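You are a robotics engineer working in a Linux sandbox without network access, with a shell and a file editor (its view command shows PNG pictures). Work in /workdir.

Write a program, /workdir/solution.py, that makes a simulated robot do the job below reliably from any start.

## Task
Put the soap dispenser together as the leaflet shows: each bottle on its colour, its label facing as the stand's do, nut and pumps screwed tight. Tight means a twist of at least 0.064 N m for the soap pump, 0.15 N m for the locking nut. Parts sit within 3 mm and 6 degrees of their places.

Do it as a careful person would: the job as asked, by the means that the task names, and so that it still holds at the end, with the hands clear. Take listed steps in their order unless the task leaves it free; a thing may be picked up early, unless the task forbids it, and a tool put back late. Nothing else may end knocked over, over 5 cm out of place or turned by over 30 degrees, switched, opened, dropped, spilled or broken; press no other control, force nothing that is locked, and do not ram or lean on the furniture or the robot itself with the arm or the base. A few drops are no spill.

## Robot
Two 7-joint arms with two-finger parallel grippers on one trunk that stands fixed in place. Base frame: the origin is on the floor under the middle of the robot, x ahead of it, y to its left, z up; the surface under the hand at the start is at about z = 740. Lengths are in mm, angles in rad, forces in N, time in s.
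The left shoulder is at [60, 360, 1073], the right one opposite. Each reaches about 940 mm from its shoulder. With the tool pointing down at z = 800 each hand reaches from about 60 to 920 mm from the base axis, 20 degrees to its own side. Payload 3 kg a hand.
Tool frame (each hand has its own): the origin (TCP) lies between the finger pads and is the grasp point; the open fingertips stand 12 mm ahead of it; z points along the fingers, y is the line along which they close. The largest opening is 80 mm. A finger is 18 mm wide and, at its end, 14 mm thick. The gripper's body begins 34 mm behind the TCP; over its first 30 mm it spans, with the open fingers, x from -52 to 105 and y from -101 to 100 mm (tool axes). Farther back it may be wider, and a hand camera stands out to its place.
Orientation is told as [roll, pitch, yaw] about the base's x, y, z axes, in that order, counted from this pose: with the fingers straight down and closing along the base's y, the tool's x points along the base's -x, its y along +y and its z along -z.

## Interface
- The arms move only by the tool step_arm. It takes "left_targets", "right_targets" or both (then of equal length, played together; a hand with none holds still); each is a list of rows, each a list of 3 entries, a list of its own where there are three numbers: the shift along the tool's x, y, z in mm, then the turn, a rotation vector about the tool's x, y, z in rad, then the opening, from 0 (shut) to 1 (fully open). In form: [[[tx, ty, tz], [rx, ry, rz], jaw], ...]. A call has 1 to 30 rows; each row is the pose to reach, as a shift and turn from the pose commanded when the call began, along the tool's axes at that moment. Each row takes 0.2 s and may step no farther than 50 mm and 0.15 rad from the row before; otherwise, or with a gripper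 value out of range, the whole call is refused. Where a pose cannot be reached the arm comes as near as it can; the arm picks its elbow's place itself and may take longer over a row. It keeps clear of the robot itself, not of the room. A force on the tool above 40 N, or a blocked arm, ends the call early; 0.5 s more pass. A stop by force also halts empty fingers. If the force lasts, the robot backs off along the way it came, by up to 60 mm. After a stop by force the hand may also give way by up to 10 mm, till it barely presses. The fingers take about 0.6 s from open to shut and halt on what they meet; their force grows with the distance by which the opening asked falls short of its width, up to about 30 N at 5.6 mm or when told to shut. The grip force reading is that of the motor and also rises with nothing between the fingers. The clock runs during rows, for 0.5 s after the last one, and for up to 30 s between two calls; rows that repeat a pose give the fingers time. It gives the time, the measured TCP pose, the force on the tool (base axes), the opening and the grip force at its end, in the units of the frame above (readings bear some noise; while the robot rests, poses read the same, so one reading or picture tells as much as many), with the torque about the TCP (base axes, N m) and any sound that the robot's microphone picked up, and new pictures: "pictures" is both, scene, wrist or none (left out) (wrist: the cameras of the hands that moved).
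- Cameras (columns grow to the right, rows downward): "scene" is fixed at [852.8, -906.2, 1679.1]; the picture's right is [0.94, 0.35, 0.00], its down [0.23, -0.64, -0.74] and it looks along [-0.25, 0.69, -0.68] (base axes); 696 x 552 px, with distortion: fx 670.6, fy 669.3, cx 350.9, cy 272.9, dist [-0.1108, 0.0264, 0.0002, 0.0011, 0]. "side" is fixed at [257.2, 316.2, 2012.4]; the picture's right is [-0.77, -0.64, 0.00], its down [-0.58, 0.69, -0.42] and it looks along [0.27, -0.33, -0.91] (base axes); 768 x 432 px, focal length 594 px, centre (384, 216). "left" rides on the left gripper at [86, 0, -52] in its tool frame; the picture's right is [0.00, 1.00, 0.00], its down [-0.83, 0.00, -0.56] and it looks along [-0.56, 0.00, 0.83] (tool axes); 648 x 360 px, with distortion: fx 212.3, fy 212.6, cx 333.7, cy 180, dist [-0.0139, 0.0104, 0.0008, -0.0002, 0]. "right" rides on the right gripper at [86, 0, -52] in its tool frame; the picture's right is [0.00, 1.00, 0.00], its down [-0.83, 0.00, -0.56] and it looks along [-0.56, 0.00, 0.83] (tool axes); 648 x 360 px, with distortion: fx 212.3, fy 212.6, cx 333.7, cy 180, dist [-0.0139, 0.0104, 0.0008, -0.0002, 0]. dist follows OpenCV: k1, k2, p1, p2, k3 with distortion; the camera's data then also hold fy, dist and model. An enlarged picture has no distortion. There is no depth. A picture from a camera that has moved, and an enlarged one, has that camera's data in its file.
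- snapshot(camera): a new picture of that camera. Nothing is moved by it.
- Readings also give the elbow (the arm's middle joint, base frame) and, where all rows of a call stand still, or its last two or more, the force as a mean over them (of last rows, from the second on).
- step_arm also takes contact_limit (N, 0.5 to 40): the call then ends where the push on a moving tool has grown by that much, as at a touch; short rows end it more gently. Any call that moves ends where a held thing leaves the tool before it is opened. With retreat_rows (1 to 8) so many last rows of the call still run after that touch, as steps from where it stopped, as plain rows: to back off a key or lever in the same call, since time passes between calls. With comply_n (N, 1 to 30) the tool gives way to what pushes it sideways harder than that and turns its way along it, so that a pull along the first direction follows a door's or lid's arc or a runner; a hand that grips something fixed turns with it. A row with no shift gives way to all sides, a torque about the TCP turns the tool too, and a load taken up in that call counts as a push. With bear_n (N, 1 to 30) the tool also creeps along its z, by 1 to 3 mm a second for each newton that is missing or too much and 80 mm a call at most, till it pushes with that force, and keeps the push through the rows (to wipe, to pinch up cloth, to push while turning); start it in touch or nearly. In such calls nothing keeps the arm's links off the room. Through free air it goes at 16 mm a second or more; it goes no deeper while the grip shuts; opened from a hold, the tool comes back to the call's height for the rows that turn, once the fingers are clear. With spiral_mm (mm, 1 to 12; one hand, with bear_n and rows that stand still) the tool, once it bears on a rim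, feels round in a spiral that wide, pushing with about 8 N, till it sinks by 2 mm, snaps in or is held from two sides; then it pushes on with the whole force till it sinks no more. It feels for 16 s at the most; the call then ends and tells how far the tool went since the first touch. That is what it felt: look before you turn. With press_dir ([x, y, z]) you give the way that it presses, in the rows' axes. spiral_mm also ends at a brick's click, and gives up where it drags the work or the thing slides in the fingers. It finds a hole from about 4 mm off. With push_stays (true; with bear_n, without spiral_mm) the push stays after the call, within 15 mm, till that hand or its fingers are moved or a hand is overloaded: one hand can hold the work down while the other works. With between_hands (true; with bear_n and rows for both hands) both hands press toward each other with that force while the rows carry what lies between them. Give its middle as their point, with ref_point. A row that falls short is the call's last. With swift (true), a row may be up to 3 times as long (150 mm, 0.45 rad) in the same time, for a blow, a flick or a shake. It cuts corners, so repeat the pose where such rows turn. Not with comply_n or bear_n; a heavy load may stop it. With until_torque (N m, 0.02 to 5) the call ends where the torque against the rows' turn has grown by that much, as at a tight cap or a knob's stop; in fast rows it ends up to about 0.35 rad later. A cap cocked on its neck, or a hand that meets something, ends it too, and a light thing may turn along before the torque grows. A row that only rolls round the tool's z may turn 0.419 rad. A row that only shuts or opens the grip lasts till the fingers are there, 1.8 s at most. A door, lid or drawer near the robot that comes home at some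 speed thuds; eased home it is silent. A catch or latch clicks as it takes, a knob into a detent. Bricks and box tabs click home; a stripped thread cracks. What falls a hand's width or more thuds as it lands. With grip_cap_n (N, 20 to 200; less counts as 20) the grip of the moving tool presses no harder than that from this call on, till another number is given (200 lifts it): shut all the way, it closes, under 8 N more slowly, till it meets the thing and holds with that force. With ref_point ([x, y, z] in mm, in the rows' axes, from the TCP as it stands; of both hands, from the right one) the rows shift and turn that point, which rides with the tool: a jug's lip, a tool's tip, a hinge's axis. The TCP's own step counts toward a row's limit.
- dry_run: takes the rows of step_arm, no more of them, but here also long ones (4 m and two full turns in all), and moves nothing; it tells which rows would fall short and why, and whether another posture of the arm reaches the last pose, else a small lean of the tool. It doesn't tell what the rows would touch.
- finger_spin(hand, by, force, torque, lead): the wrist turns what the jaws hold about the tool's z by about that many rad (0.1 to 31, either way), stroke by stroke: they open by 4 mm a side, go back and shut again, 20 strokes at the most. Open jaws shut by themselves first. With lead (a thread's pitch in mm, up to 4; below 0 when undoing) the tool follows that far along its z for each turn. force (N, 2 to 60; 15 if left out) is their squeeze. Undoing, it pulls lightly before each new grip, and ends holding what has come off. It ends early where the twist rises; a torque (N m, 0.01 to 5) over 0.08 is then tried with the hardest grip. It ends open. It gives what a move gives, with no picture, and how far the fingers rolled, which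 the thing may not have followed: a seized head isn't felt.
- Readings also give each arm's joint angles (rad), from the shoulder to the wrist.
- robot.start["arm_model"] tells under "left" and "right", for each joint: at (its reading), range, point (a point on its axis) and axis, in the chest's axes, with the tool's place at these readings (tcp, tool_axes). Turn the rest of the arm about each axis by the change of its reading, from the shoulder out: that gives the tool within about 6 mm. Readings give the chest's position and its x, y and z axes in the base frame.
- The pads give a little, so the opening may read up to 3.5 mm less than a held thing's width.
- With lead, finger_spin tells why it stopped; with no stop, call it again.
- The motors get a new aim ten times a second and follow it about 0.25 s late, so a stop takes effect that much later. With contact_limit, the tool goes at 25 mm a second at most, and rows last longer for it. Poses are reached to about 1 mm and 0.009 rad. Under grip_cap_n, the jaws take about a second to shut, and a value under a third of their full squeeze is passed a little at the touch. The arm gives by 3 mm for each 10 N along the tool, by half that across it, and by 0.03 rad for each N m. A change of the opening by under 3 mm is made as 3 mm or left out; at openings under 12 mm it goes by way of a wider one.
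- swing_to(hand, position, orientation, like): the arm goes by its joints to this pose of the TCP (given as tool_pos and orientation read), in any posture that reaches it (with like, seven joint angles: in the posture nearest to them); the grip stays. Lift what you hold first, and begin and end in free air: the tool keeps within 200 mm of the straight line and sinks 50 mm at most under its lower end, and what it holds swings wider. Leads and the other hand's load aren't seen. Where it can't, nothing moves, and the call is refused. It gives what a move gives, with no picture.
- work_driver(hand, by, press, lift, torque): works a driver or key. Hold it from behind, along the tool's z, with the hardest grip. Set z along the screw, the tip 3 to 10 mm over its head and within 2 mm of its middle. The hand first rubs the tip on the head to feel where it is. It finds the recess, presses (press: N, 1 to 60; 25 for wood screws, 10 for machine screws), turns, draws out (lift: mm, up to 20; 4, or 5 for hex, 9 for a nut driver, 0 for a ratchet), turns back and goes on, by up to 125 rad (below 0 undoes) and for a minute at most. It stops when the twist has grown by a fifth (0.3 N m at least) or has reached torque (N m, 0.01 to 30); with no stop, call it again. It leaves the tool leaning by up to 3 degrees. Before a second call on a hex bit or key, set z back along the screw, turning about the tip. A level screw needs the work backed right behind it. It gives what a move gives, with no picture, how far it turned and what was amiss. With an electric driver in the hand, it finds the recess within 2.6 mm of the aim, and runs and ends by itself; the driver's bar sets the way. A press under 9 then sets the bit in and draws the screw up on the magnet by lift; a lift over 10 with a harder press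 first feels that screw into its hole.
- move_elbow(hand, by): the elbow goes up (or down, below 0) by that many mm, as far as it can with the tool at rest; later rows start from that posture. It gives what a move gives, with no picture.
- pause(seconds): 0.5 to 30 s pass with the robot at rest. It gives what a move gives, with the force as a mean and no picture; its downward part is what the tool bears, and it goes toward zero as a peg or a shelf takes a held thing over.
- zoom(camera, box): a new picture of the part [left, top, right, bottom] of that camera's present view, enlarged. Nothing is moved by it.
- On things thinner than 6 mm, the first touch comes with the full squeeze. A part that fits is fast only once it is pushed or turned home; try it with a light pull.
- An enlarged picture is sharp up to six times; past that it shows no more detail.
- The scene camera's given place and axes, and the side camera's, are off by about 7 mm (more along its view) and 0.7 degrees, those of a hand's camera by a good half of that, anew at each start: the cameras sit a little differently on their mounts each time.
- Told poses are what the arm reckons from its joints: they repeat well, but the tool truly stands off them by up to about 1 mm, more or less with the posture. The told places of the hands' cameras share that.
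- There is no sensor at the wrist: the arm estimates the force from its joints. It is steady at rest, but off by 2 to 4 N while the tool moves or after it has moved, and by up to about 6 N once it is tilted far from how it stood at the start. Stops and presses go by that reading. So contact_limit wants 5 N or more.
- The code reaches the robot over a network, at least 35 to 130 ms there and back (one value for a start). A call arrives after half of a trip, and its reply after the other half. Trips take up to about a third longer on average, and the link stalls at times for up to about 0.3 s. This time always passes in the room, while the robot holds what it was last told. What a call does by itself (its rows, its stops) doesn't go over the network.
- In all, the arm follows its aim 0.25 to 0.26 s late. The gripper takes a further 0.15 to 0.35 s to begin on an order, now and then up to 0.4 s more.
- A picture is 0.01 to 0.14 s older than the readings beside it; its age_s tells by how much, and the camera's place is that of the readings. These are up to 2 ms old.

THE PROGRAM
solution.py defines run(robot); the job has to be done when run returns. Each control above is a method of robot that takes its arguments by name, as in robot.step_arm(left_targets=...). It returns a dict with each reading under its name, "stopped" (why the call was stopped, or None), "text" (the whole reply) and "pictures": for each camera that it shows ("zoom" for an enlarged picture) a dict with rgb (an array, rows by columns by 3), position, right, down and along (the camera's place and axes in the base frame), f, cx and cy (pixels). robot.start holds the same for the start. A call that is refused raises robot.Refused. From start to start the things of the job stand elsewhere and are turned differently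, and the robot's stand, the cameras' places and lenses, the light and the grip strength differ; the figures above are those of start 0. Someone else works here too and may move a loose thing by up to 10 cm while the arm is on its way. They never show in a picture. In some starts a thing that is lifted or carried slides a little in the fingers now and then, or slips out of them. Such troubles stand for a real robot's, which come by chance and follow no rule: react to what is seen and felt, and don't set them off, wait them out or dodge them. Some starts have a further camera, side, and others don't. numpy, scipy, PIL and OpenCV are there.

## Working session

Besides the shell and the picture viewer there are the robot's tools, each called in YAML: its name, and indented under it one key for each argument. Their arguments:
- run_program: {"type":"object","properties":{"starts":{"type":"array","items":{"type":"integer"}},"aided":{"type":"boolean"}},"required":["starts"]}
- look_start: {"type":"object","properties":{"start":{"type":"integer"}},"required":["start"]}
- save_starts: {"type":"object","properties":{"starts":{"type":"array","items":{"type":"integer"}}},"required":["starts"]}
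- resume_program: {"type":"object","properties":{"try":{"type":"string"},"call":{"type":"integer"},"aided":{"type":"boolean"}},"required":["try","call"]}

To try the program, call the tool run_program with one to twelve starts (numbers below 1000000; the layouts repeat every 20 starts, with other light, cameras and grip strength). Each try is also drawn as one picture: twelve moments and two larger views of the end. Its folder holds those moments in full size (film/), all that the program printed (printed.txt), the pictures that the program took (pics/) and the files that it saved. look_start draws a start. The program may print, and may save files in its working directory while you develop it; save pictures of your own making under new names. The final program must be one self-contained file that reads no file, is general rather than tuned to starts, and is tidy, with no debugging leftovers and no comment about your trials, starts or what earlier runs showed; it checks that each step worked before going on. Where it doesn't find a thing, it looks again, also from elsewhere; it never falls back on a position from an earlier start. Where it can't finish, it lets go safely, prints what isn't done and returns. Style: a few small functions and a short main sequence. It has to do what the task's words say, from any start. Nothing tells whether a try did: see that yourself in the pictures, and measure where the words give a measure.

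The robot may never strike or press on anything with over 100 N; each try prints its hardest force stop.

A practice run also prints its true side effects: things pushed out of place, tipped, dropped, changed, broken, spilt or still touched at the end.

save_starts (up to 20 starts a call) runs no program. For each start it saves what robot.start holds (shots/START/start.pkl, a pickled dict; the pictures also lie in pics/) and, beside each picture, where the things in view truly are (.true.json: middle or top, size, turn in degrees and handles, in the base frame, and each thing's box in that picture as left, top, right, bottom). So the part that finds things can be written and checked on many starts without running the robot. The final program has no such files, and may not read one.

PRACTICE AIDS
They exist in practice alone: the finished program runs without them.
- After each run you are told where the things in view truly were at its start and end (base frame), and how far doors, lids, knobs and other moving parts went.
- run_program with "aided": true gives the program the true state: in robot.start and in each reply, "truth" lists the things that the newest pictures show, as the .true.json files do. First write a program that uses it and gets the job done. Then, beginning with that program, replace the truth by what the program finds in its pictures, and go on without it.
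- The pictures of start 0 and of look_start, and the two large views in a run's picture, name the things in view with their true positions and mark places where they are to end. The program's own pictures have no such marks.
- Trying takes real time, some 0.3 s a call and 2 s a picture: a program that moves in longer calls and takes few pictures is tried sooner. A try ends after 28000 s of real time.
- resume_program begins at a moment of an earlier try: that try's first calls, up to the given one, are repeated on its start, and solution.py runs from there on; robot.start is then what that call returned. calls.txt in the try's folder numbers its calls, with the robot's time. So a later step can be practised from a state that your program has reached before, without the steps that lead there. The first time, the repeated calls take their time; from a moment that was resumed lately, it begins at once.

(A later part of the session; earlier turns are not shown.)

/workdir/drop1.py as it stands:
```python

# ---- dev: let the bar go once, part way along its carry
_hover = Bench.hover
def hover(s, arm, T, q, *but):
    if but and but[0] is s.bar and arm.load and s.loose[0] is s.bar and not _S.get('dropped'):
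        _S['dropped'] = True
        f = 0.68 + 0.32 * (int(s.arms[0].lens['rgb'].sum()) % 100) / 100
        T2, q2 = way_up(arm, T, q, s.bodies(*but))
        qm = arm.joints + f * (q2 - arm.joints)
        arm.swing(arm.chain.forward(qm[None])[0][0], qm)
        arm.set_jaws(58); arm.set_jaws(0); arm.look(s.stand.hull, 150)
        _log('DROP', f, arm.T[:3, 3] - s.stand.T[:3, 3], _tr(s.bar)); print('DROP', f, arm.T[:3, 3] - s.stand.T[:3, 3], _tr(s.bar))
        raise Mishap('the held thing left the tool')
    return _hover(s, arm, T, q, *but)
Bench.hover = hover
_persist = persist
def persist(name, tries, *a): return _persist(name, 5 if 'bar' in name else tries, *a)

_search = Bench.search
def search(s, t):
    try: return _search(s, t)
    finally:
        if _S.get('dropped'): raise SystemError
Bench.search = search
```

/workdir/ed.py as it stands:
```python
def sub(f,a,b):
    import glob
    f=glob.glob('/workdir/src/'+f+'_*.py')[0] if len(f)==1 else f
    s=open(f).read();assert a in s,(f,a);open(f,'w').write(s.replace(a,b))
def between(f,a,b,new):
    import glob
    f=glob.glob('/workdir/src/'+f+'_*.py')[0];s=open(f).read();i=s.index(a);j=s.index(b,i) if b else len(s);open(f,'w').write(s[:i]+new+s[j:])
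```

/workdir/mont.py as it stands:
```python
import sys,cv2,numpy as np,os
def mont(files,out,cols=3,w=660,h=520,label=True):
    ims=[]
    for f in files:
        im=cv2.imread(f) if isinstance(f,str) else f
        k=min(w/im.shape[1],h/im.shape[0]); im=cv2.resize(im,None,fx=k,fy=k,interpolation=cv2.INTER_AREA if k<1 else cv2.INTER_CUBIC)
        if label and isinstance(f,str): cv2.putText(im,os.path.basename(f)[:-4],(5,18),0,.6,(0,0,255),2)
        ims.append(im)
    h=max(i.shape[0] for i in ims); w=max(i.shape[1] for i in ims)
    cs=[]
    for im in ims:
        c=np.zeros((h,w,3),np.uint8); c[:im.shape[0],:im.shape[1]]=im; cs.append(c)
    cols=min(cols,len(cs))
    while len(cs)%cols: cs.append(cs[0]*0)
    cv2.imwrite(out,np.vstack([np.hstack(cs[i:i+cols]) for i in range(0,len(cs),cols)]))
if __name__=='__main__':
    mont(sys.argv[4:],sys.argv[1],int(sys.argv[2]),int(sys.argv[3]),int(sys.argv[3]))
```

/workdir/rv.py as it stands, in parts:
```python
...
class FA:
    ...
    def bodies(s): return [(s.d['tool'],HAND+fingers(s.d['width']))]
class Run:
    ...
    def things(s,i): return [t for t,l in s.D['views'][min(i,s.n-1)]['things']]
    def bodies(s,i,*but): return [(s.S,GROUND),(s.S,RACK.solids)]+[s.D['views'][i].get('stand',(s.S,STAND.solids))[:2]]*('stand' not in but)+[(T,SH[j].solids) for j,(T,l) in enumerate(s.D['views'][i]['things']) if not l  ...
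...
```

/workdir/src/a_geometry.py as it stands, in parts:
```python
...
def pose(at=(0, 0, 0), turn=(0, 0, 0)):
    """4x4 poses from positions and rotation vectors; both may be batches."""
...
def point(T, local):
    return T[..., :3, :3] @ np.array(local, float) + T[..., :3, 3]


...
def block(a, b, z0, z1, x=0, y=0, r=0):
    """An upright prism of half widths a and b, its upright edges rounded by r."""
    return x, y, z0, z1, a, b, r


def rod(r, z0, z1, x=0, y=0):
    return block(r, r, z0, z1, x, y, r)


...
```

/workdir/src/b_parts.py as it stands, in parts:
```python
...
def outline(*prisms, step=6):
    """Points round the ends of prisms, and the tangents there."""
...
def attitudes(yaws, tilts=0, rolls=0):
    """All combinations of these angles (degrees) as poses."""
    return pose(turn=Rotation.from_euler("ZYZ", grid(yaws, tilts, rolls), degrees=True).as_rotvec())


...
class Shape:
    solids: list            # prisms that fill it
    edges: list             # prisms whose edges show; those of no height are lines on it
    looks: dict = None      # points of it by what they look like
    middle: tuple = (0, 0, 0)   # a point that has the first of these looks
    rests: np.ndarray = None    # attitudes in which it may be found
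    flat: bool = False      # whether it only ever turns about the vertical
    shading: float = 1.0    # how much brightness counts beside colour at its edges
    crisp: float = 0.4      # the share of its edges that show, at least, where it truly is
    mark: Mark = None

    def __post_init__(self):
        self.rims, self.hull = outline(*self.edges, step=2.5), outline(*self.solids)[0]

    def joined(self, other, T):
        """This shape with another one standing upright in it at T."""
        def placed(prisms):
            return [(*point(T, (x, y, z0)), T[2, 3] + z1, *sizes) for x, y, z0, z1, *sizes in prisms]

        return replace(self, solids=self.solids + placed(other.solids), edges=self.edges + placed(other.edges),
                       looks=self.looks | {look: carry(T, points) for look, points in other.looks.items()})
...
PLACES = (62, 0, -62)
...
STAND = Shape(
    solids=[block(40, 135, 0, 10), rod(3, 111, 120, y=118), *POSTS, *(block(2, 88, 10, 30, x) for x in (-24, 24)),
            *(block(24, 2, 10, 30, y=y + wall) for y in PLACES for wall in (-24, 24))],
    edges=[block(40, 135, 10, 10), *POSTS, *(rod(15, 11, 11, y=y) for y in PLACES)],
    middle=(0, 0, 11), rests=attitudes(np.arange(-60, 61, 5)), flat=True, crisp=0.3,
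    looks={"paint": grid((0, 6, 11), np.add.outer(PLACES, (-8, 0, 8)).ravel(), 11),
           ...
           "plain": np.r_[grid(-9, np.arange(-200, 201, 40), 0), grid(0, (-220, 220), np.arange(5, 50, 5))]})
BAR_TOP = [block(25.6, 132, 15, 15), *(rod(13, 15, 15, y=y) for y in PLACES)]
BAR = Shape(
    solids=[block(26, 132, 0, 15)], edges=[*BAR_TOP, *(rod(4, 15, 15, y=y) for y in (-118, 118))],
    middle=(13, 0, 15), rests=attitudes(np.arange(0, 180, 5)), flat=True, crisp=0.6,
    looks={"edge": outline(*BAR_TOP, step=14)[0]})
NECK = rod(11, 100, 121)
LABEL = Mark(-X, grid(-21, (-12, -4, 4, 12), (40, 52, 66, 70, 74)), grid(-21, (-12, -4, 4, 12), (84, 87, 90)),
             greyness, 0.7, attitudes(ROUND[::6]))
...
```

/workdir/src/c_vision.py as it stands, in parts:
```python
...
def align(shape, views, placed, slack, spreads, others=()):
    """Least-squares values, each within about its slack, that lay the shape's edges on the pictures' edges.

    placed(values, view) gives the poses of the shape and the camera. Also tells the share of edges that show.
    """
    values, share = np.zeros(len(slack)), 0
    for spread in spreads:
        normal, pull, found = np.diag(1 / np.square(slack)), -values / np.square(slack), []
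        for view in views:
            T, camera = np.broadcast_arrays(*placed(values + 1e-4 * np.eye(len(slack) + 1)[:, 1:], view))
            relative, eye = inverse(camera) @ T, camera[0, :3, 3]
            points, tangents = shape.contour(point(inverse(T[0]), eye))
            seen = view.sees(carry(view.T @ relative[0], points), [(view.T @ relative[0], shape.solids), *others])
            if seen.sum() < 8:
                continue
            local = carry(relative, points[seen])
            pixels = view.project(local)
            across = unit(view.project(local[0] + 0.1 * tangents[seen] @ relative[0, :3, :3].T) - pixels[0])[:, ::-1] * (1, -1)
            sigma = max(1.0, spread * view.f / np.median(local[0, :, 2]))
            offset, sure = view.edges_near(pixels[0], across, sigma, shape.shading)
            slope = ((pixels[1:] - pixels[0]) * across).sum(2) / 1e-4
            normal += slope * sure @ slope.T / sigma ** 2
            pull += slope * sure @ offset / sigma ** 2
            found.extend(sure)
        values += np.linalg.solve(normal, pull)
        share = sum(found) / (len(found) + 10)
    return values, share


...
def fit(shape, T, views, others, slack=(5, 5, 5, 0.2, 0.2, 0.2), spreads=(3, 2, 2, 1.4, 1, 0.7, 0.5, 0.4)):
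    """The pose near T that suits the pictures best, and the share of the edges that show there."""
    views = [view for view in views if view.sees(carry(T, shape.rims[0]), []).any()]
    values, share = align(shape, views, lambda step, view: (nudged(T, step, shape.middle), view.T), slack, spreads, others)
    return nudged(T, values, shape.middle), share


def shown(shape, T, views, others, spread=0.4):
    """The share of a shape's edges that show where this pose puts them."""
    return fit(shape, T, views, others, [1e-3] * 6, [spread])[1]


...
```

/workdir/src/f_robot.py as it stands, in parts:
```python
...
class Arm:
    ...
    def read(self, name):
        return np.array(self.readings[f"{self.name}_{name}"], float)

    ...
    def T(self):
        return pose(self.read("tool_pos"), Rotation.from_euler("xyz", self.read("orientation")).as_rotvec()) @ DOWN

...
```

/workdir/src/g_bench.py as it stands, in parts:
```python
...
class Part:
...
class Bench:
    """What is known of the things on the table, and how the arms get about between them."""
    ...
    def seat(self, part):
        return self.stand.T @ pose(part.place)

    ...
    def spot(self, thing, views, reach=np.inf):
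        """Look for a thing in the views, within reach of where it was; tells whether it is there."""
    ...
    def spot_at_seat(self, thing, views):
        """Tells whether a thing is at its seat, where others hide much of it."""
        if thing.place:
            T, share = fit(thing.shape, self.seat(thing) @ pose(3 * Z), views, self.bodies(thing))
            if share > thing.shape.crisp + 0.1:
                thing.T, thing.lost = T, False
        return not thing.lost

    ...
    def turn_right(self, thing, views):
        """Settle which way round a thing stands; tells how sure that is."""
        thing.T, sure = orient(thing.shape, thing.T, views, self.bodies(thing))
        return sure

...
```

run_program:
  starts: [10,30,50,13,33,18,38,4,24,7]
  aided: true

```text
start 10: the program ran to its end; ended at 240 s after 187 calls; force stops 0; side effects: none; picture: runs/030_start10/film.png
truly, at the start (base frame, mm): yellow dispenser bottle middle [506.0, 333.0, 811.0], turned -121.0 degrees; blue dispenser bottle middle [661.0, 337.0, 811.0], turned -161.0 degrees; green dispenser bottle middle [737.0, 321.0, 811.0], turned -154.0 degrees; locking bar middle [513.0, 106.0, 758.0], turned 75.0 degrees; soap pump middle [764.0, -231.0, 756.0], turned 94.0 degrees; soap pump middle [612.0, -215.0, 764.0], turned -110.0 degrees; soap pump middle [695.0, -197.0, 764.0], turned 77.0 degrees; locking nut middle [464.0, -140.0, 754.0], turned 136.0 degrees; dispenser work board middle [625.0, 60.0, 784.0], turned -90.0 degrees; dispenser stand middle [655.0, 60.0, 813.0], turned -90.0 degrees; soap dispenser leaflet middle [895.0, 60.0, 873.0], turned -90.0 degrees
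truly, at the end (base frame, mm): yellow dispenser bottle middle [655.0, 122.0, 821.0], turned -90.0 degrees; blue dispenser bottle middle [655.0, 60.0, 821.0], turned -90.0 degrees; green dispenser bottle middle [655.0, -1.0, 821.0], turned -90.0 degrees; locking bar middle [583.0, 77.0, 764.0], turned 95.0 degrees; soap pump middle [763.0, -231.0, 754.0], turned 112.0 degrees; soap pump middle [612.0, -215.0, 764.0], turned -110.0 degrees; soap pump middle [695.0, -197.0, 764.0], turned 77.0 degrees; locking nut middle [464.0, -139.0, 754.0], turned 137.0 degrees; dispenser stand middle [655.0, 60.0, 813.0], turned -90.0 degrees; dispenser work board middle [625.0, 60.0, 784.0], turned -90.0 degrees; soap dispenser leaflet middle [895.0, 60.0, 873.0], turned -90.0 degrees
DROP 0.8592000000000001 [-18.7   8.9 201. ] TRUE [583.0, 77.0, 764.0] y95 t172
    if _S.get('dropped'): raise SystemError
                          ^^^^^^^^^^^^^^^^^
SystemError

t 239.6 calls 187 mishaps 1

start 30: the program ran to its end; ended at 376 s after 295 calls; force stops 0; side effects: none; picture: runs/030_start30/film.png
truly, at the start (base frame, mm): yellow dispenser bottle middle [506.0, 333.0, 811.0], turned -121.0 degrees; blue dispenser bottle middle [661.0, 337.0, 811.0], turned -161.0 degrees; green dispenser bottle middle [737.0, 321.0, 811.0], turned -154.0 degrees; locking bar middle [513.0, 106.0, 758.0], turned 75.0 degrees; soap pump middle [764.0, -231.0, 756.0], turned 94.0 degrees; soap pump middle [612.0, -215.0, 764.0], turned -110.0 degrees; soap pump middle [695.0, -197.0, 764.0], turned 77.0 degrees; locking nut middle [464.0, -140.0, 754.0], turned 136.0 degrees; dispenser stand middle [655.0, 60.0, 813.0], turned -90.0 degrees; dispenser work board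 middle [625.0, 60.0, 784.0], turned -90.0 degrees; soap dispenser leaflet middle [895.0, 60.0, 873.0], turned -90.0 degrees
truly, at the end (base frame, mm): yellow dispenser bottle middle [655.0, 122.0, 821.0], turned -88.0 degrees; blue dispenser bottle middle [656.0, 60.0, 821.0], turned -89.0 degrees; green dispenser bottle middle [655.0, -2.0, 821.0], turned -90.0 degrees; locking bar middle [576.0, 63.0, 758.0], turned 85.0 degrees; soap pump middle [763.0, -231.0, 755.0], turned 105.0 degrees; soap pump middle [612.0, -215.0, 764.0], turned -110.0 degrees; soap pump middle [695.0, -197.0, 764.0], turned 77.0 degrees; locking nut middle [464.0, -139.0, 754.0], turned 136.0 degrees; dispenser stand middle [655.0, 60.0, 813.0], turned -90.0 degrees; dispenser work board middle [625.0, 60.0, 784.0], turned -90.0 degrees; soap dispenser leaflet middle [895.0, 60.0, 873.0], turned -90.0 degrees
DROP 0.936 [ -8.4   2.1 200.3] TRUE [576.0, 63.0, 758.0] y85 t180
    if _S.get('dropped'): raise SystemError
                          ^^^^^^^^^^^^^^^^^
SystemError

t 375.7 calls 295 mishaps 4

start 50: the program ran to its end; ended at 226 s after 187 calls; force stops 0; side effects: none; picture: runs/030_start50/film.png
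truly, at the start (base frame, mm): yellow dispenser bottle middle [506.0, 333.0, 811.0], turned -121.0 degrees; blue dispenser bottle middle [661.0, 337.0, 811.0], turned -161.0 degrees; green dispenser bottle middle [737.0, 321.0, 811.0], turned -154.0 degrees; locking bar middle [513.0, 106.0, 758.0], turned 75.0 degrees; soap pump middle [764.0, -231.0, 756.0], turned 94.0 degrees; soap pump middle [612.0, -215.0, 764.0], turned -110.0 degrees; soap pump middle [695.0, -197.0, 764.0], turned 77.0 degrees; locking nut middle [464.0, -140.0, 754.0], turned 136.0 degrees; dispenser stand middle [655.0, 60.0, 813.0], turned -90.0 degrees; dispenser work board middle [625.0, 60.0, 784.0], turned -90.0 degrees
truly, at the end (base frame, mm): yellow dispenser bottle middle [655.0, 121.0, 821.0], turned -90.0 degrees; blue dispenser bottle middle [656.0, 59.0, 821.0], turned -90.0 degrees; green dispenser bottle middle [656.0, -2.0, 821.0], turned -90.0 degrees; locking bar middle [579.0, 80.0, 758.0], turned 92.0 degrees; soap pump middle [763.0, -231.0, 755.0], turned 106.0 degrees; soap pump middle [612.0, -215.0, 764.0], turned -110.0 degrees; soap pump middle [695.0, -197.0, 764.0], turned 77.0 degrees; locking nut middle [464.0, -139.0, 754.0], turned 136.0 degrees; dispenser stand middle [655.0, 60.0, 813.0], turned -90.0 degrees; dispenser work board middle [625.0, 60.0, 784.0], turned -90.0 degrees; soap dispenser leaflet middle [895.0, 60.0, 873.0], turned -90.0 degrees
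DROP 0.7856000000000001 [-28.   14.  201.6] TRUE [579.0, 80.0, 758.0] y92 t180
    if _S.get('dropped'): raise SystemError
                          ^^^^^^^^^^^^^^^^^
SystemError

t 225.4 calls 187 mishaps 1

start 13: the program ran to its end; ended at 356 s after 267 calls; force stops 0; side effects: none; picture: runs/030_start13/film.png
truly, at the start (base frame, mm): yellow dispenser bottle middle [555.0, 425.0, 761.0], turned 65.0 degrees; blue dispenser bottle middle [521.0, 274.0, 811.0], turned 163.0 degrees; green dispenser bottle middle [753.0, 300.0, 811.0], turned 16.0 degrees; locking bar middle [535.0, 60.0, 758.0], turned -90.0 degrees; soap pump middle [874.0, -282.0, 753.0], turned -60.0 degrees; soap pump middle [459.0, 56.0, 752.0], turned -168.0 degrees; soap pump middle [515.0, -271.0, 753.0], turned 68.0 degrees; locking nut middle [459.0, -54.0, 748.0], turned -95.0 degrees; dispenser stand middle [655.0, 60.0, 813.0], turned -90.0 degrees; dispenser work board middle [625.0, 60.0, 784.0], turned -90.0 degrees; soap dispenser leaflet middle [895.0, 60.0, 873.0], turned -90.0 degrees
truly, at the end (base frame, mm): yellow dispenser bottle middle [655.0, 123.0, 821.0], turned -90.0 degrees; blue dispenser bottle middle [654.0, 60.0, 821.0], turned -90.0 degrees; green dispenser bottle middle [654.0, -2.0, 821.0], turned -90.0 degrees; locking bar middle [655.0, 60.0, 857.0], turned -90.0 degrees; soap pump middle [874.0, -282.0, 753.0], turned -60.0 degrees; soap pump middle [459.0, 56.0, 752.0], turned -168.0 degrees; soap pump middle [515.0, -271.0, 753.0], turned 68.0 degrees; locking nut middle [459.0, -54.0, 748.0], turned -95.0 degrees; dispenser stand middle [655.0, 60.0, 813.0], turned -90.0 degrees; dispenser work board middle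 [625.0, 60.0, 784.0], turned -90.0 degrees; soap dispenser leaflet middle [895.0, 60.0, 873.0], turned -90.0 degrees
DROP 0.9936 [ -0.7   0.  199.7] TRUE [655.0, 60.0, 857.0] y-90 t0
    if _S.get('dropped'): raise SystemError
                          ^^^^^^^^^^^^^^^^^
SystemError

t 355.4 calls 267 mishaps 4

start 33: the program ran to its end; ended at 213 s after 181 calls; force stops 0; side effects: none; picture: runs/030_start33/film.png
truly, at the start (base frame, mm): yellow dispenser bottle middle [555.0, 425.0, 761.0], turned 65.0 degrees; blue dispenser bottle middle [521.0, 274.0, 811.0], turned 163.0 degrees; green dispenser bottle middle [753.0, 300.0, 811.0], turned 16.0 degrees; locking bar middle [535.0, 60.0, 758.0], turned -90.0 degrees; soap pump middle [874.0, -282.0, 753.0], turned -60.0 degrees; soap pump middle [459.0, 56.0, 752.0], turned -168.0 degrees; soap pump middle [515.0, -271.0, 753.0], turned 68.0 degrees; locking nut middle [459.0, -54.0, 748.0], turned -95.0 degrees; dispenser work board middle [625.0, 60.0, 784.0], turned -90.0 degrees; dispenser stand middle [655.0, 60.0, 813.0], turned -90.0 degrees
truly, at the end (base frame, mm): yellow dispenser bottle middle [655.0, 122.0, 821.0], turned -90.0 degrees; blue dispenser bottle middle [655.0, 61.0, 821.0], turned -90.0 degrees; green dispenser bottle middle [654.0, -1.0, 821.0], turned -90.0 degrees; locking bar middle [584.0, 59.0, 764.0], turned -81.0 degrees; soap pump middle [874.0, -282.0, 753.0], turned -60.0 degrees; soap pump middle [459.0, 56.0, 752.0], turned -168.0 degrees; soap pump middle [515.0, -271.0, 753.0], turned 68.0 degrees; locking nut middle [459.0, -54.0, 748.0], turned -95.0 degrees; dispenser stand middle [655.0, 60.0, 813.0], turned -90.0 degrees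; dispenser work board middle [625.0, 60.0, 784.0], turned -90.0 degrees; soap dispenser leaflet middle [895.0, 60.0, 873.0], turned -90.0 degrees
DROP 0.7120000000000001 [-35.7  -3.6 201.7] TRUE [584.0, 59.0, 764.0] y-81 t173
    if _S.get('dropped'): raise SystemError
                          ^^^^^^^^^^^^^^^^^
SystemError

t 213.0 calls 181 mishaps 1

start 18: the program ran to its end; ended at 234 s after 185 calls; force stops 0; side effects: none; picture: runs/030_start18/film.png
truly, at the start (base frame, mm): yellow dispenser bottle middle [609.0, 262.0, 811.0], turned 70.0 degrees; blue dispenser bottle middle [485.0, 235.0, 811.0], turned -143.0 degrees; green dispenser bottle middle [745.0, 201.0, 811.0], turned -121.0 degrees; locking bar middle [535.0, 60.0, 758.0], turned -90.0 degrees; soap pump middle [714.0, -190.0, 764.0], turned 73.0 degrees; soap pump middle [657.0, -183.0, 811.0], turned 38.0 degrees; soap pump middle [749.0, -140.0, 764.0], turned -137.0 degrees; locking nut middle [456.0, -48.0, 748.0], turned -109.0 degrees; dispenser stand middle [655.0, 60.0, 813.0], turned -90.0 degrees; dispenser work board middle [625.0, 60.0, 784.0], turned -90.0 degrees; soap dispenser leaflet middle [901.0, 74.0, 873.0], turned -90.0 degrees
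truly, at the end (base frame, mm): yellow dispenser bottle middle [655.0, 122.0, 821.0], turned -90.0 degrees; blue dispenser bottle middle [654.0, 60.0, 821.0], turned -90.0 degrees; green dispenser bottle middle [655.0, -2.0, 821.0], turned -89.0 degrees; locking bar middle [596.0, 57.0, 764.0], turned -90.0 degrees; soap pump middle [714.0, -191.0, 764.0], turned 73.0 degrees; soap pump middle [606.0, -238.0, 765.0], turned 96.0 degrees; soap pump middle [749.0, -140.0, 764.0], turned -138.0 degrees; locking nut middle [456.0, -48.0, 748.0], turned -109.0 degrees; dispenser stand middle [655.0, 60.0, 813.0], turned -90.0 degrees; dispenser work board middle [625.0, 60.0, 784.0], turned -90.0 degrees; soap dispenser leaflet middle [901.0, 74.0, 873.0], turned -90.0 degrees
DROP 0.6864 [-38.9  -3.4 202.3] TRUE [596.0, 57.0, 764.0] y-90 t167
    if _S.get('dropped'): raise SystemError
                          ^^^^^^^^^^^^^^^^^
SystemError

t 233.7 calls 185 mishaps 1

start 38: the program ran to its end; ended at 218 s after 185 calls; force stops 0; side effects: none; picture: runs/030_start38/film.png
truly, at the start (base frame, mm): yellow dispenser bottle middle [609.0, 262.0, 811.0], turned 70.0 degrees; blue dispenser bottle middle [485.0, 235.0, 811.0], turned -143.0 degrees; green dispenser bottle middle [745.0, 201.0, 811.0], turned -121.0 degrees; locking bar middle [535.0, 60.0, 758.0], turned -90.0 degrees; soap pump middle [714.0, -190.0, 764.0], turned 73.0 degrees; soap pump middle [657.0, -183.0, 811.0], turned 38.0 degrees; soap pump middle [749.0, -140.0, 764.0], turned -137.0 degrees; locking nut middle [456.0, -48.0, 748.0], turned -109.0 degrees; dispenser stand middle [655.0, 60.0, 813.0], turned -90.0 degrees; dispenser work board middle [625.0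, 60.0, 784.0], turned -90.0 degrees; soap dispenser leaflet middle [901.0, 74.0, 873.0], turned -90.0 degrees
truly, at the end (base frame, mm): yellow dispenser bottle middle [656.0, 122.0, 821.0], turned -90.0 degrees; blue dispenser bottle middle [655.0, 59.0, 821.0], turned -90.0 degrees; green dispenser bottle middle [656.0, -3.0, 821.0], turned -90.0 degrees; locking bar middle [581.0, 59.0, 758.0], turned -91.0 degrees; soap pump middle [714.0, -190.0, 764.0], turned 73.0 degrees; soap pump middle [607.0, -264.0, 753.0], turned -61.0 degrees; soap pump middle [749.0, -140.0, 764.0], turned -138.0 degrees; locking nut middle [456.0, -48.0, 748.0], turned -109.0 degrees; dispenser stand middle [655.0, 60.0, 813.0], turned -90.0 degrees; dispenser work board middle [625.0, 60.0, 784.0], turned -90.0 degrees; soap dispenser leaflet middle [901.0, 74.0, 873.0], turned -90.0 degrees
DROP 0.9072 [-11.   -1.4 200.3] TRUE [581.0, 59.0, 758.0] y-91 t180
    if _S.get('dropped'): raise SystemError
                          ^^^^^^^^^^^^^^^^^
SystemError

t 217.6 calls 185 mishaps 1

start 4: the program ran to its end; ended at 235 s after 200 calls; force stops 0; side effects: none; picture: runs/030_start4/film.png
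truly, at the start (base frame, mm): yellow dispenser bottle middle [659.0, 220.0, 811.0], turned 171.0 degrees; blue dispenser bottle middle [657.0, 152.0, 811.0], turned -110.0 degrees; green dispenser bottle middle [748.0, 226.0, 811.0], turned -83.0 degrees; locking bar middle [535.0, -40.0, 758.0], turned -90.0 degrees; soap pump middle [482.0, -263.0, 764.0], turned 99.0 degrees; soap pump middle [696.0, -211.0, 764.0], turned 89.0 degrees; soap pump middle [725.0, -323.0, 754.0], turned 39.0 degrees; locking nut middle [642.0, -323.0, 759.0], turned -112.0 degrees; dispenser work board middle [625.0, -40.0, 784.0], turned -90.0 degrees; dispenser stand middle [655.0, -40.0, 813.0], turned -90.0 degrees
truly, at the end (base frame, mm): yellow dispenser bottle middle [655.0, 22.0, 821.0], turned -90.0 degrees; blue dispenser bottle middle [655.0, -39.0, 821.0], turned -90.0 degrees; green dispenser bottle middle [655.0, -101.0, 821.0], turned -90.0 degrees; locking bar middle [654.0, -40.0, 864.0], turned -91.0 degrees; soap pump middle [482.0, -263.0, 764.0], turned 99.0 degrees; soap pump middle [696.0, -211.0, 764.0], turned 89.0 degrees; soap pump middle [725.0, -323.0, 754.0], turned 39.0 degrees; locking nut middle [642.0, -323.0, 759.0], turned -112.0 degrees; dispenser stand middle [655.0, -40.0, 813.0], turned -90.0 degrees; soap dispenser leaflet middle [895.0, -27.0, 873.0], turned -90.0 degrees; dispenser work board middle [625.0, -40.0, 784.0], turned -90.0 degrees
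DROP 0.9840000000000001 [ -1.9   0.1 200. ] TRUE [654.0, -40.0, 864.0] y-91 t5
    if _S.get('dropped'): raise SystemError
                          ^^^^^^^^^^^^^^^^^
SystemError

t 234.9 calls 200 mishaps 1

start 24: the program ran to its end; ended at 213 s after 184 calls; force stops 0; side effects: none; picture: runs/030_start24/film.png
truly, at the start (base frame, mm): yellow dispenser bottle middle [659.0, 220.0, 811.0], turned 171.0 degrees; blue dispenser bottle middle [657.0, 152.0, 811.0], turned -110.0 degrees; green dispenser bottle middle [748.0, 226.0, 811.0], turned -83.0 degrees; locking bar middle [535.0, -40.0, 758.0], turned -90.0 degrees; soap pump middle [482.0, -263.0, 764.0], turned 99.0 degrees; soap pump middle [696.0, -211.0, 764.0], turned 89.0 degrees; soap pump middle [725.0, -323.0, 754.0], turned 39.0 degrees; locking nut middle [642.0, -323.0, 759.0], turned -112.0 degrees; dispenser work board middle [625.0, -40.0, 784.0], turned -90.0 degrees; dispenser stand middle [655.0, -40.0, 813.0], turned -90.0 degrees
truly, at the end (base frame, mm): yellow dispenser bottle middle [655.0, 23.0, 821.0], turned -90.0 degrees; blue dispenser bottle middle [655.0, -40.0, 821.0], turned -90.0 degrees; green dispenser bottle middle [655.0, -103.0, 821.0], turned -90.0 degrees; locking bar middle [589.0, -36.0, 764.0], turned -88.0 degrees; soap pump middle [482.0, -263.0, 764.0], turned 98.0 degrees; soap pump middle [696.0, -211.0, 764.0], turned 89.0 degrees; soap pump middle [725.0, -323.0, 754.0], turned 39.0 degrees; locking nut middle [642.0, -323.0, 759.0], turned -112.0 degrees; dispenser stand middle [655.0, -40.0, 813.0], turned -90.0 degrees; soap dispenser leaflet middle [895.0, -27.0, 873.0], turned -90.0 degrees; dispenser work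 board middle [625.0, -40.0, 784.0], turned -90.0 degrees
DROP 0.7376 [-31.7   2.8 202.3] TRUE [589.0, -36.0, 764.0] y-88 t170
    if _S.get('dropped'): raise SystemError
                          ^^^^^^^^^^^^^^^^^
SystemError

t 212.4 calls 184 mishaps 1

start 7: the program ran to its end; ended at 354 s after 280 calls; force stops 0; side effects: none; picture: runs/030_start7/film.png
truly, at the start (base frame, mm): yellow dispenser bottle middle [638.0, 361.0, 811.0], turned 51.0 degrees; blue dispenser bottle middle [815.0, 396.0, 811.0], turned -38.0 degrees; green dispenser bottle middle [526.0, 337.0, 811.0], turned 47.0 degrees; locking bar middle [585.0, 110.0, 758.0], turned -90.0 degrees; soap pump middle [772.0, -81.0, 812.0], turned 166.0 degrees; soap pump middle [489.0, 3.0, 752.0], turned 157.0 degrees; soap pump middle [747.0, -171.0, 764.0], turned -103.0 degrees; locking nut middle [790.0, 13.0, 759.0], turned -172.0 degrees; dispenser stand middle [705.0, 110.0, 813.0], turned -90.0 degrees; dispenser work board middle [675.0, 110.0, 784.0], turned -90.0 degrees
truly, at the end (base frame, mm): yellow dispenser bottle middle [706.0, 172.0, 821.0], turned -90.0 degrees; blue dispenser bottle middle [706.0, 111.0, 821.0], turned -90.0 degrees; green dispenser bottle middle [706.0, 48.0, 821.0], turned -90.0 degrees; locking bar middle [634.0, 110.0, 758.0], turned -90.0 degrees; soap pump middle [766.0, -28.0, 764.0], turned -175.0 degrees; soap pump middle [490.0, 3.0, 752.0], turned 157.0 degrees; soap pump middle [747.0, -171.0, 764.0], turned -103.0 degrees; locking nut middle [446.0, -210.0, 748.0], turned 129.0 degrees; dispenser stand middle [705.0, 110.0, 813.0], turned -90.0 degrees; soap dispenser leaflet middle [945.0, 110.0, 873.0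], turned -90.0 degrees; dispenser work board middle [675.0, 110.0, 784.0], turned -90.0 degrees
truly, parts that move: iron heat dial turns from 0 (shut) to 270 (open) degrees: 0 at the start, 0 to 0 on the way, 0 at the end
DROP 0.9680000000000001 [ -3.2   0.5 200.8] TRUE [634.0, 110.0, 758.0] y-90 t180
    if _S.get('dropped'): raise SystemError
                          ^^^^^^^^^^^^^^^^^
SystemError

t 353.4 calls 280 mishaps 2
```

```bash
cd /workdir && python3 - <<'E'
from ed import *
sub('b','''    mark: Mark = None

    def __post_init__''','''    mark: Mark = None
    skin: list = None       # prisms that hide its own edges, if it is hollow

    def __post_init__''')
between('b','BAR_TOP =','NECK =','''BAR_TOP = [block(25.6, 132, 15, 15), *(rod(13, 15, 15, y=y) for y in PLACES)]
BAR = Shape(
    solids=[block(26, 132, 0, 15)], skin=[block(26, 132, 14.2, 15.8), *(block(0.8, 132, 0, 15, x) for x in (-25, 25))],
    edges=[*BAR_TOP, *(rod(4, 15, 15, y=y) for y in (-118, 118))],
    middle=(13, 0, 15), rests=attitudes(np.arange(0, 180, 5), (0, 180)), crisp=0.6,
    looks={"edge": outline(*BAR_TOP, step=14)[0]})
''')
sub('c','[(view.T @ relative[0], shape.solids), *others]','[(view.T @ relative[0], shape.skin or shape.solids), *others]')
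E
cat > t30.py <<'E'
from rv import *
import re
def load(n):
    r=Run(n);L=open(f'runs/{n}/log.txt').read().split('\n');i=[k for k,l in enumerate(L) if ' DROP ' in l][0]
    m=re.search(r'TRUE (\[.*\]) y(\S+) t(\S+)',L[i]);c,y,t=np.array(eval(m[1])),float(m[2]),float(m[3])
    call=int([l for l in L[:i] if ' . ' in l][-1].split()[2]);first=[k for k,d in enumerate(r.D['views']) if d['call']>call][0]
    ids=[first+1]
    while ids[-1]+1<r.n and len(ids)<10 and r.D['views'][ids[-1]+1]['wide']==(len(ids)%2==0): ids.append(ids[-1]+1)
    return r,ids,c,y,t
def one(n):
    r,ids,c,y,t=load(n);V=[r[i] for i in ids];others=r.bodies(ids[0],1)
    b=Bench.__new__(Bench);b.board=r.S;b.leaflet=None;b.bodies=lambda *a:others
    b.stand=Part('stand',STAND,());b.stand.T=V[0].d['stand'][0]
    p=Part('bar',BAR,(15,4),r.things(ids[0])[1],(0,0,98.9));t0=time.process_time();S={}
    def f(*a): T,s=_find(*a);S['s']=s;return T,s
    globals()['find']=f
    ok=b.spot(p,V,200);seat=False
    if not ok: seat=ok=b.spot_at_seat(p,V)
    sure=b.turn_right(p,V)
    print(n[:3],n[9:],len(V),ok,seat,'s%.2f sure%.2f'%(S['s'],sure),'err',(point(p.T,(0,0,7.5))-c).round(1),'tilt %.0f/%.0f'%(np.degrees(np.arccos(p.T[2,2].clip(-1,1))),t),'share %.2f'%shown(BAR,p.T,V,others),'seat %.2f'%fit(BAR,b.seat(p)@pose(3*Z),V,others)[1],'cpu%.0f'%(time.process_time()-t0),flush=True)
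_find=find
N=[os.path.basename(d) for d in sorted(glob.glob('runs/029_*')+glob.glob('runs/030_*'))]
if __name__=='__main__':
    from multiprocessing import Pool
    Pool(2).map(one,N,1)
E
python3 t30.py
```

```text
multiprocessing.pool.RemoteTraceback: 
"""
Traceback (most recent call last):
  File "/workdir/t30.py", line 20, in one
    print(n[:3],n[9:],len(V),ok,seat,'s%.2f sure%.2f'%(S['s'],sure),'err',(point(p.T,(0,0,7.5))-c).round(1),'tilt %.0f/%.0f'%(np.degrees(np.arccos(p.T[2,2].clip(-1,1))),t),'share %.2f'%shown(BAR,p.T,V,others),'seat %.2f'%fit(BAR,b.seat(p)@pose(3*Z),V,others)[1],'cpu%.0f'%(time.process_time()-t0),flush=True)
                                                       ~^^^^^
KeyError: 's'
"""

The above exception was the direct cause of the following exception:

Traceback (most recent call last):
  File "/workdir/t30.py", line 25, in <module>
    Pool(2).map(one,N,1)
    ~~~~~~~~~~~^^^^^^^^^
KeyError: 's'
```

```bash
cd /workdir && sed -i "s/globals()\['find'\]=f/sys.modules['rv'].find=f/" t30.py && python3 t30.py
```

```text
029 24 10 True False s0.48 sure1.00 err [-4.3  0.8 14.6] tilt 165/13 share 0.72 seat 0.28 cpu4
029 22 10 True False s0.56 sure1.00 err [-3.3  0.2 14.2] tilt 169/12 share 0.76 seat 0.29 cpu4
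029 31 10 True False s0.44 sure1.00 err [ 1.1 -1.4 -5.1] tilt 14/174 share 0.55 seat 0.27 cpu3
029 30 10 True False s0.53 sure1.00 err [ 0.2  0.2 15.7] tilt 180/0 share 0.74 seat 0.22 cpu4
029 33 10 True False s0.45 sure1.00 err [ 1.9 -0.1 -9.5] tilt 1/180 share 0.66 seat 0.29 cpu3
029 35 10 True False s0.31 sure1.00 err [-1.2  1.1 -4.2] tilt 3/174 share 0.47 seat 0.25 cpu4
029 38 10 True False s0.32 sure1.00 err [ 2.9  0.3 -5. ] tilt 8/168 share 0.43 seat 0.29 cpu3
029 55 10 True False s0.39 sure1.00 err [0.9 0.5 4.3] tilt 171/173 share 0.63 seat 0.27 cpu3
030 10 10 True False s0.44 sure1.00 err [ 2.  -0.5 -6.6] tilt 9/172 share 0.46 seat 0.25 cpu3
030 13 10 True False s0.15 sure1.00 err [ -0.2 -58.1  16.9] tilt 179/0 share 0.55 seat 0.75 cpu2
030 18 10 True False s0.37 sure1.00 err [ 3.5  0.5 -6. ] tilt 15/167 share 0.42 seat 0.28 cpu2
030 24 10 True False s0.34 sure1.00 err [ 2.4 -0.6 -5.7] tilt 15/170 share 0.40 seat 0.23 cpu2
030 30 10 True False s0.39 sure1.00 err [ 0.8 -0.1  3.8] tilt 179/180 share 0.62 seat 0.26 cpu3
030 33 10 True False s0.42 sure1.00 err [ 2.   0.7 -5. ] tilt 10/173 share 0.44 seat 0.30 cpu3
030 38 10 True False s0.38 sure1.00 err [ 3.1  0.2 -9.9] tilt 0/180 share 0.62 seat 0.29 cpu3
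030 4 10 True False s0.51 sure1.00 err [-0.8 -0.5 15.6] tilt 175/5 share 0.76 seat 0.76 cpu3
030 50 10 True False s0.44 sure1.00 err [ 1.3 -0.6 -7.2] tilt 5/180 share 0.58 seat 0.25 cpu4
030 7 10 True False s0.39 sure1.00 err [ 2.1  0.4 -8.4] tilt 4/180 share 0.55 seat 0.19 cpu4
```

```bash
cd /workdir && ls && wc -l src/* && diff -r bak/src_029 src; cat build.sh
```

```text
__pycache__
bak
build.sh
cal.pkl
data.py
debug.py
drop.py
drop1.py
e.py
ed.py
ex_head.py
ex_lib.py
faces.pkl
found.pkl
found0.pkl
lg.sh
m1.png
m1.py
m2.py
m3.py
m4.py
measure.py
mock.py
mont.py
mv.py
nz.py
nz2.py
o.png
off.py
pics
runs
rv.py
sh.py
shots
sm.py
solution.py
src
st.py
start0
stress.py
t.png
t1.py
t10.py
t11.py
t12.py
t13.py
t14.py
t15.py
t16.py
t17.py
t18.py
t19.py
t2.py
t20.py
t21.py
t22.py
t23.py
t24.py
t25.py
t3.py
t30.py
t4.py
t5.py
t6.py
t7.py
t8.py
t9.py
tq.py
v
v18.pkl
  105 src/a_geometry.py
  145 src/b_parts.py
  262 src/c_vision.py
   71 src/d_arm.py
  257 src/e_plan.py
  147 src/f_robot.py
  221 src/g_bench.py
  355 src/h_work.py
 1563 total
diff -r bak/src_029/b_parts.py src/b_parts.py
61a62
>     skin: list = None       # prisms that hide its own edges, if it is hollow
112,113c113,115
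<     solids=[block(26, 132, 0, 15)], edges=[*BAR_TOP, *(rod(4, 15, 15, y=y) for y in (-118, 118))],
<     middle=(13, 0, 15), rests=attitudes(np.arange(0, 180, 5)), flat=True, crisp=0.6,
---
>     solids=[block(26, 132, 0, 15)], skin=[block(26, 132, 14.2, 15.8), *(block(0.8, 132, 0, 15, x) for x in (-25, 25))],
>     edges=[*BAR_TOP, *(rod(4, 15, 15, y=y) for y in (-118, 118))],
>     middle=(13, 0, 15), rests=attitudes(np.arange(0, 180, 5), (0, 180)), crisp=0.6,
diff -r bak/src_029/c_vision.py src/c_vision.py
119c119
<             seen = view.sees(carry(view.T @ relative[0], points), [(view.T @ relative[0], shape.solids), *others])
---
>             seen = view.sees(carry(view.T @ relative[0], points), [(view.T @ relative[0], shape.skin or shape.solids), *others])
#!/bin/bash
# build.sh [final]
cd /workdir; cat src/[a-h]_*.py > solution.py; [ "$1" = final ] || cat debug.py $1 >> solution.py; python3 -m py_compile solution.py && wc -l solution.py
```

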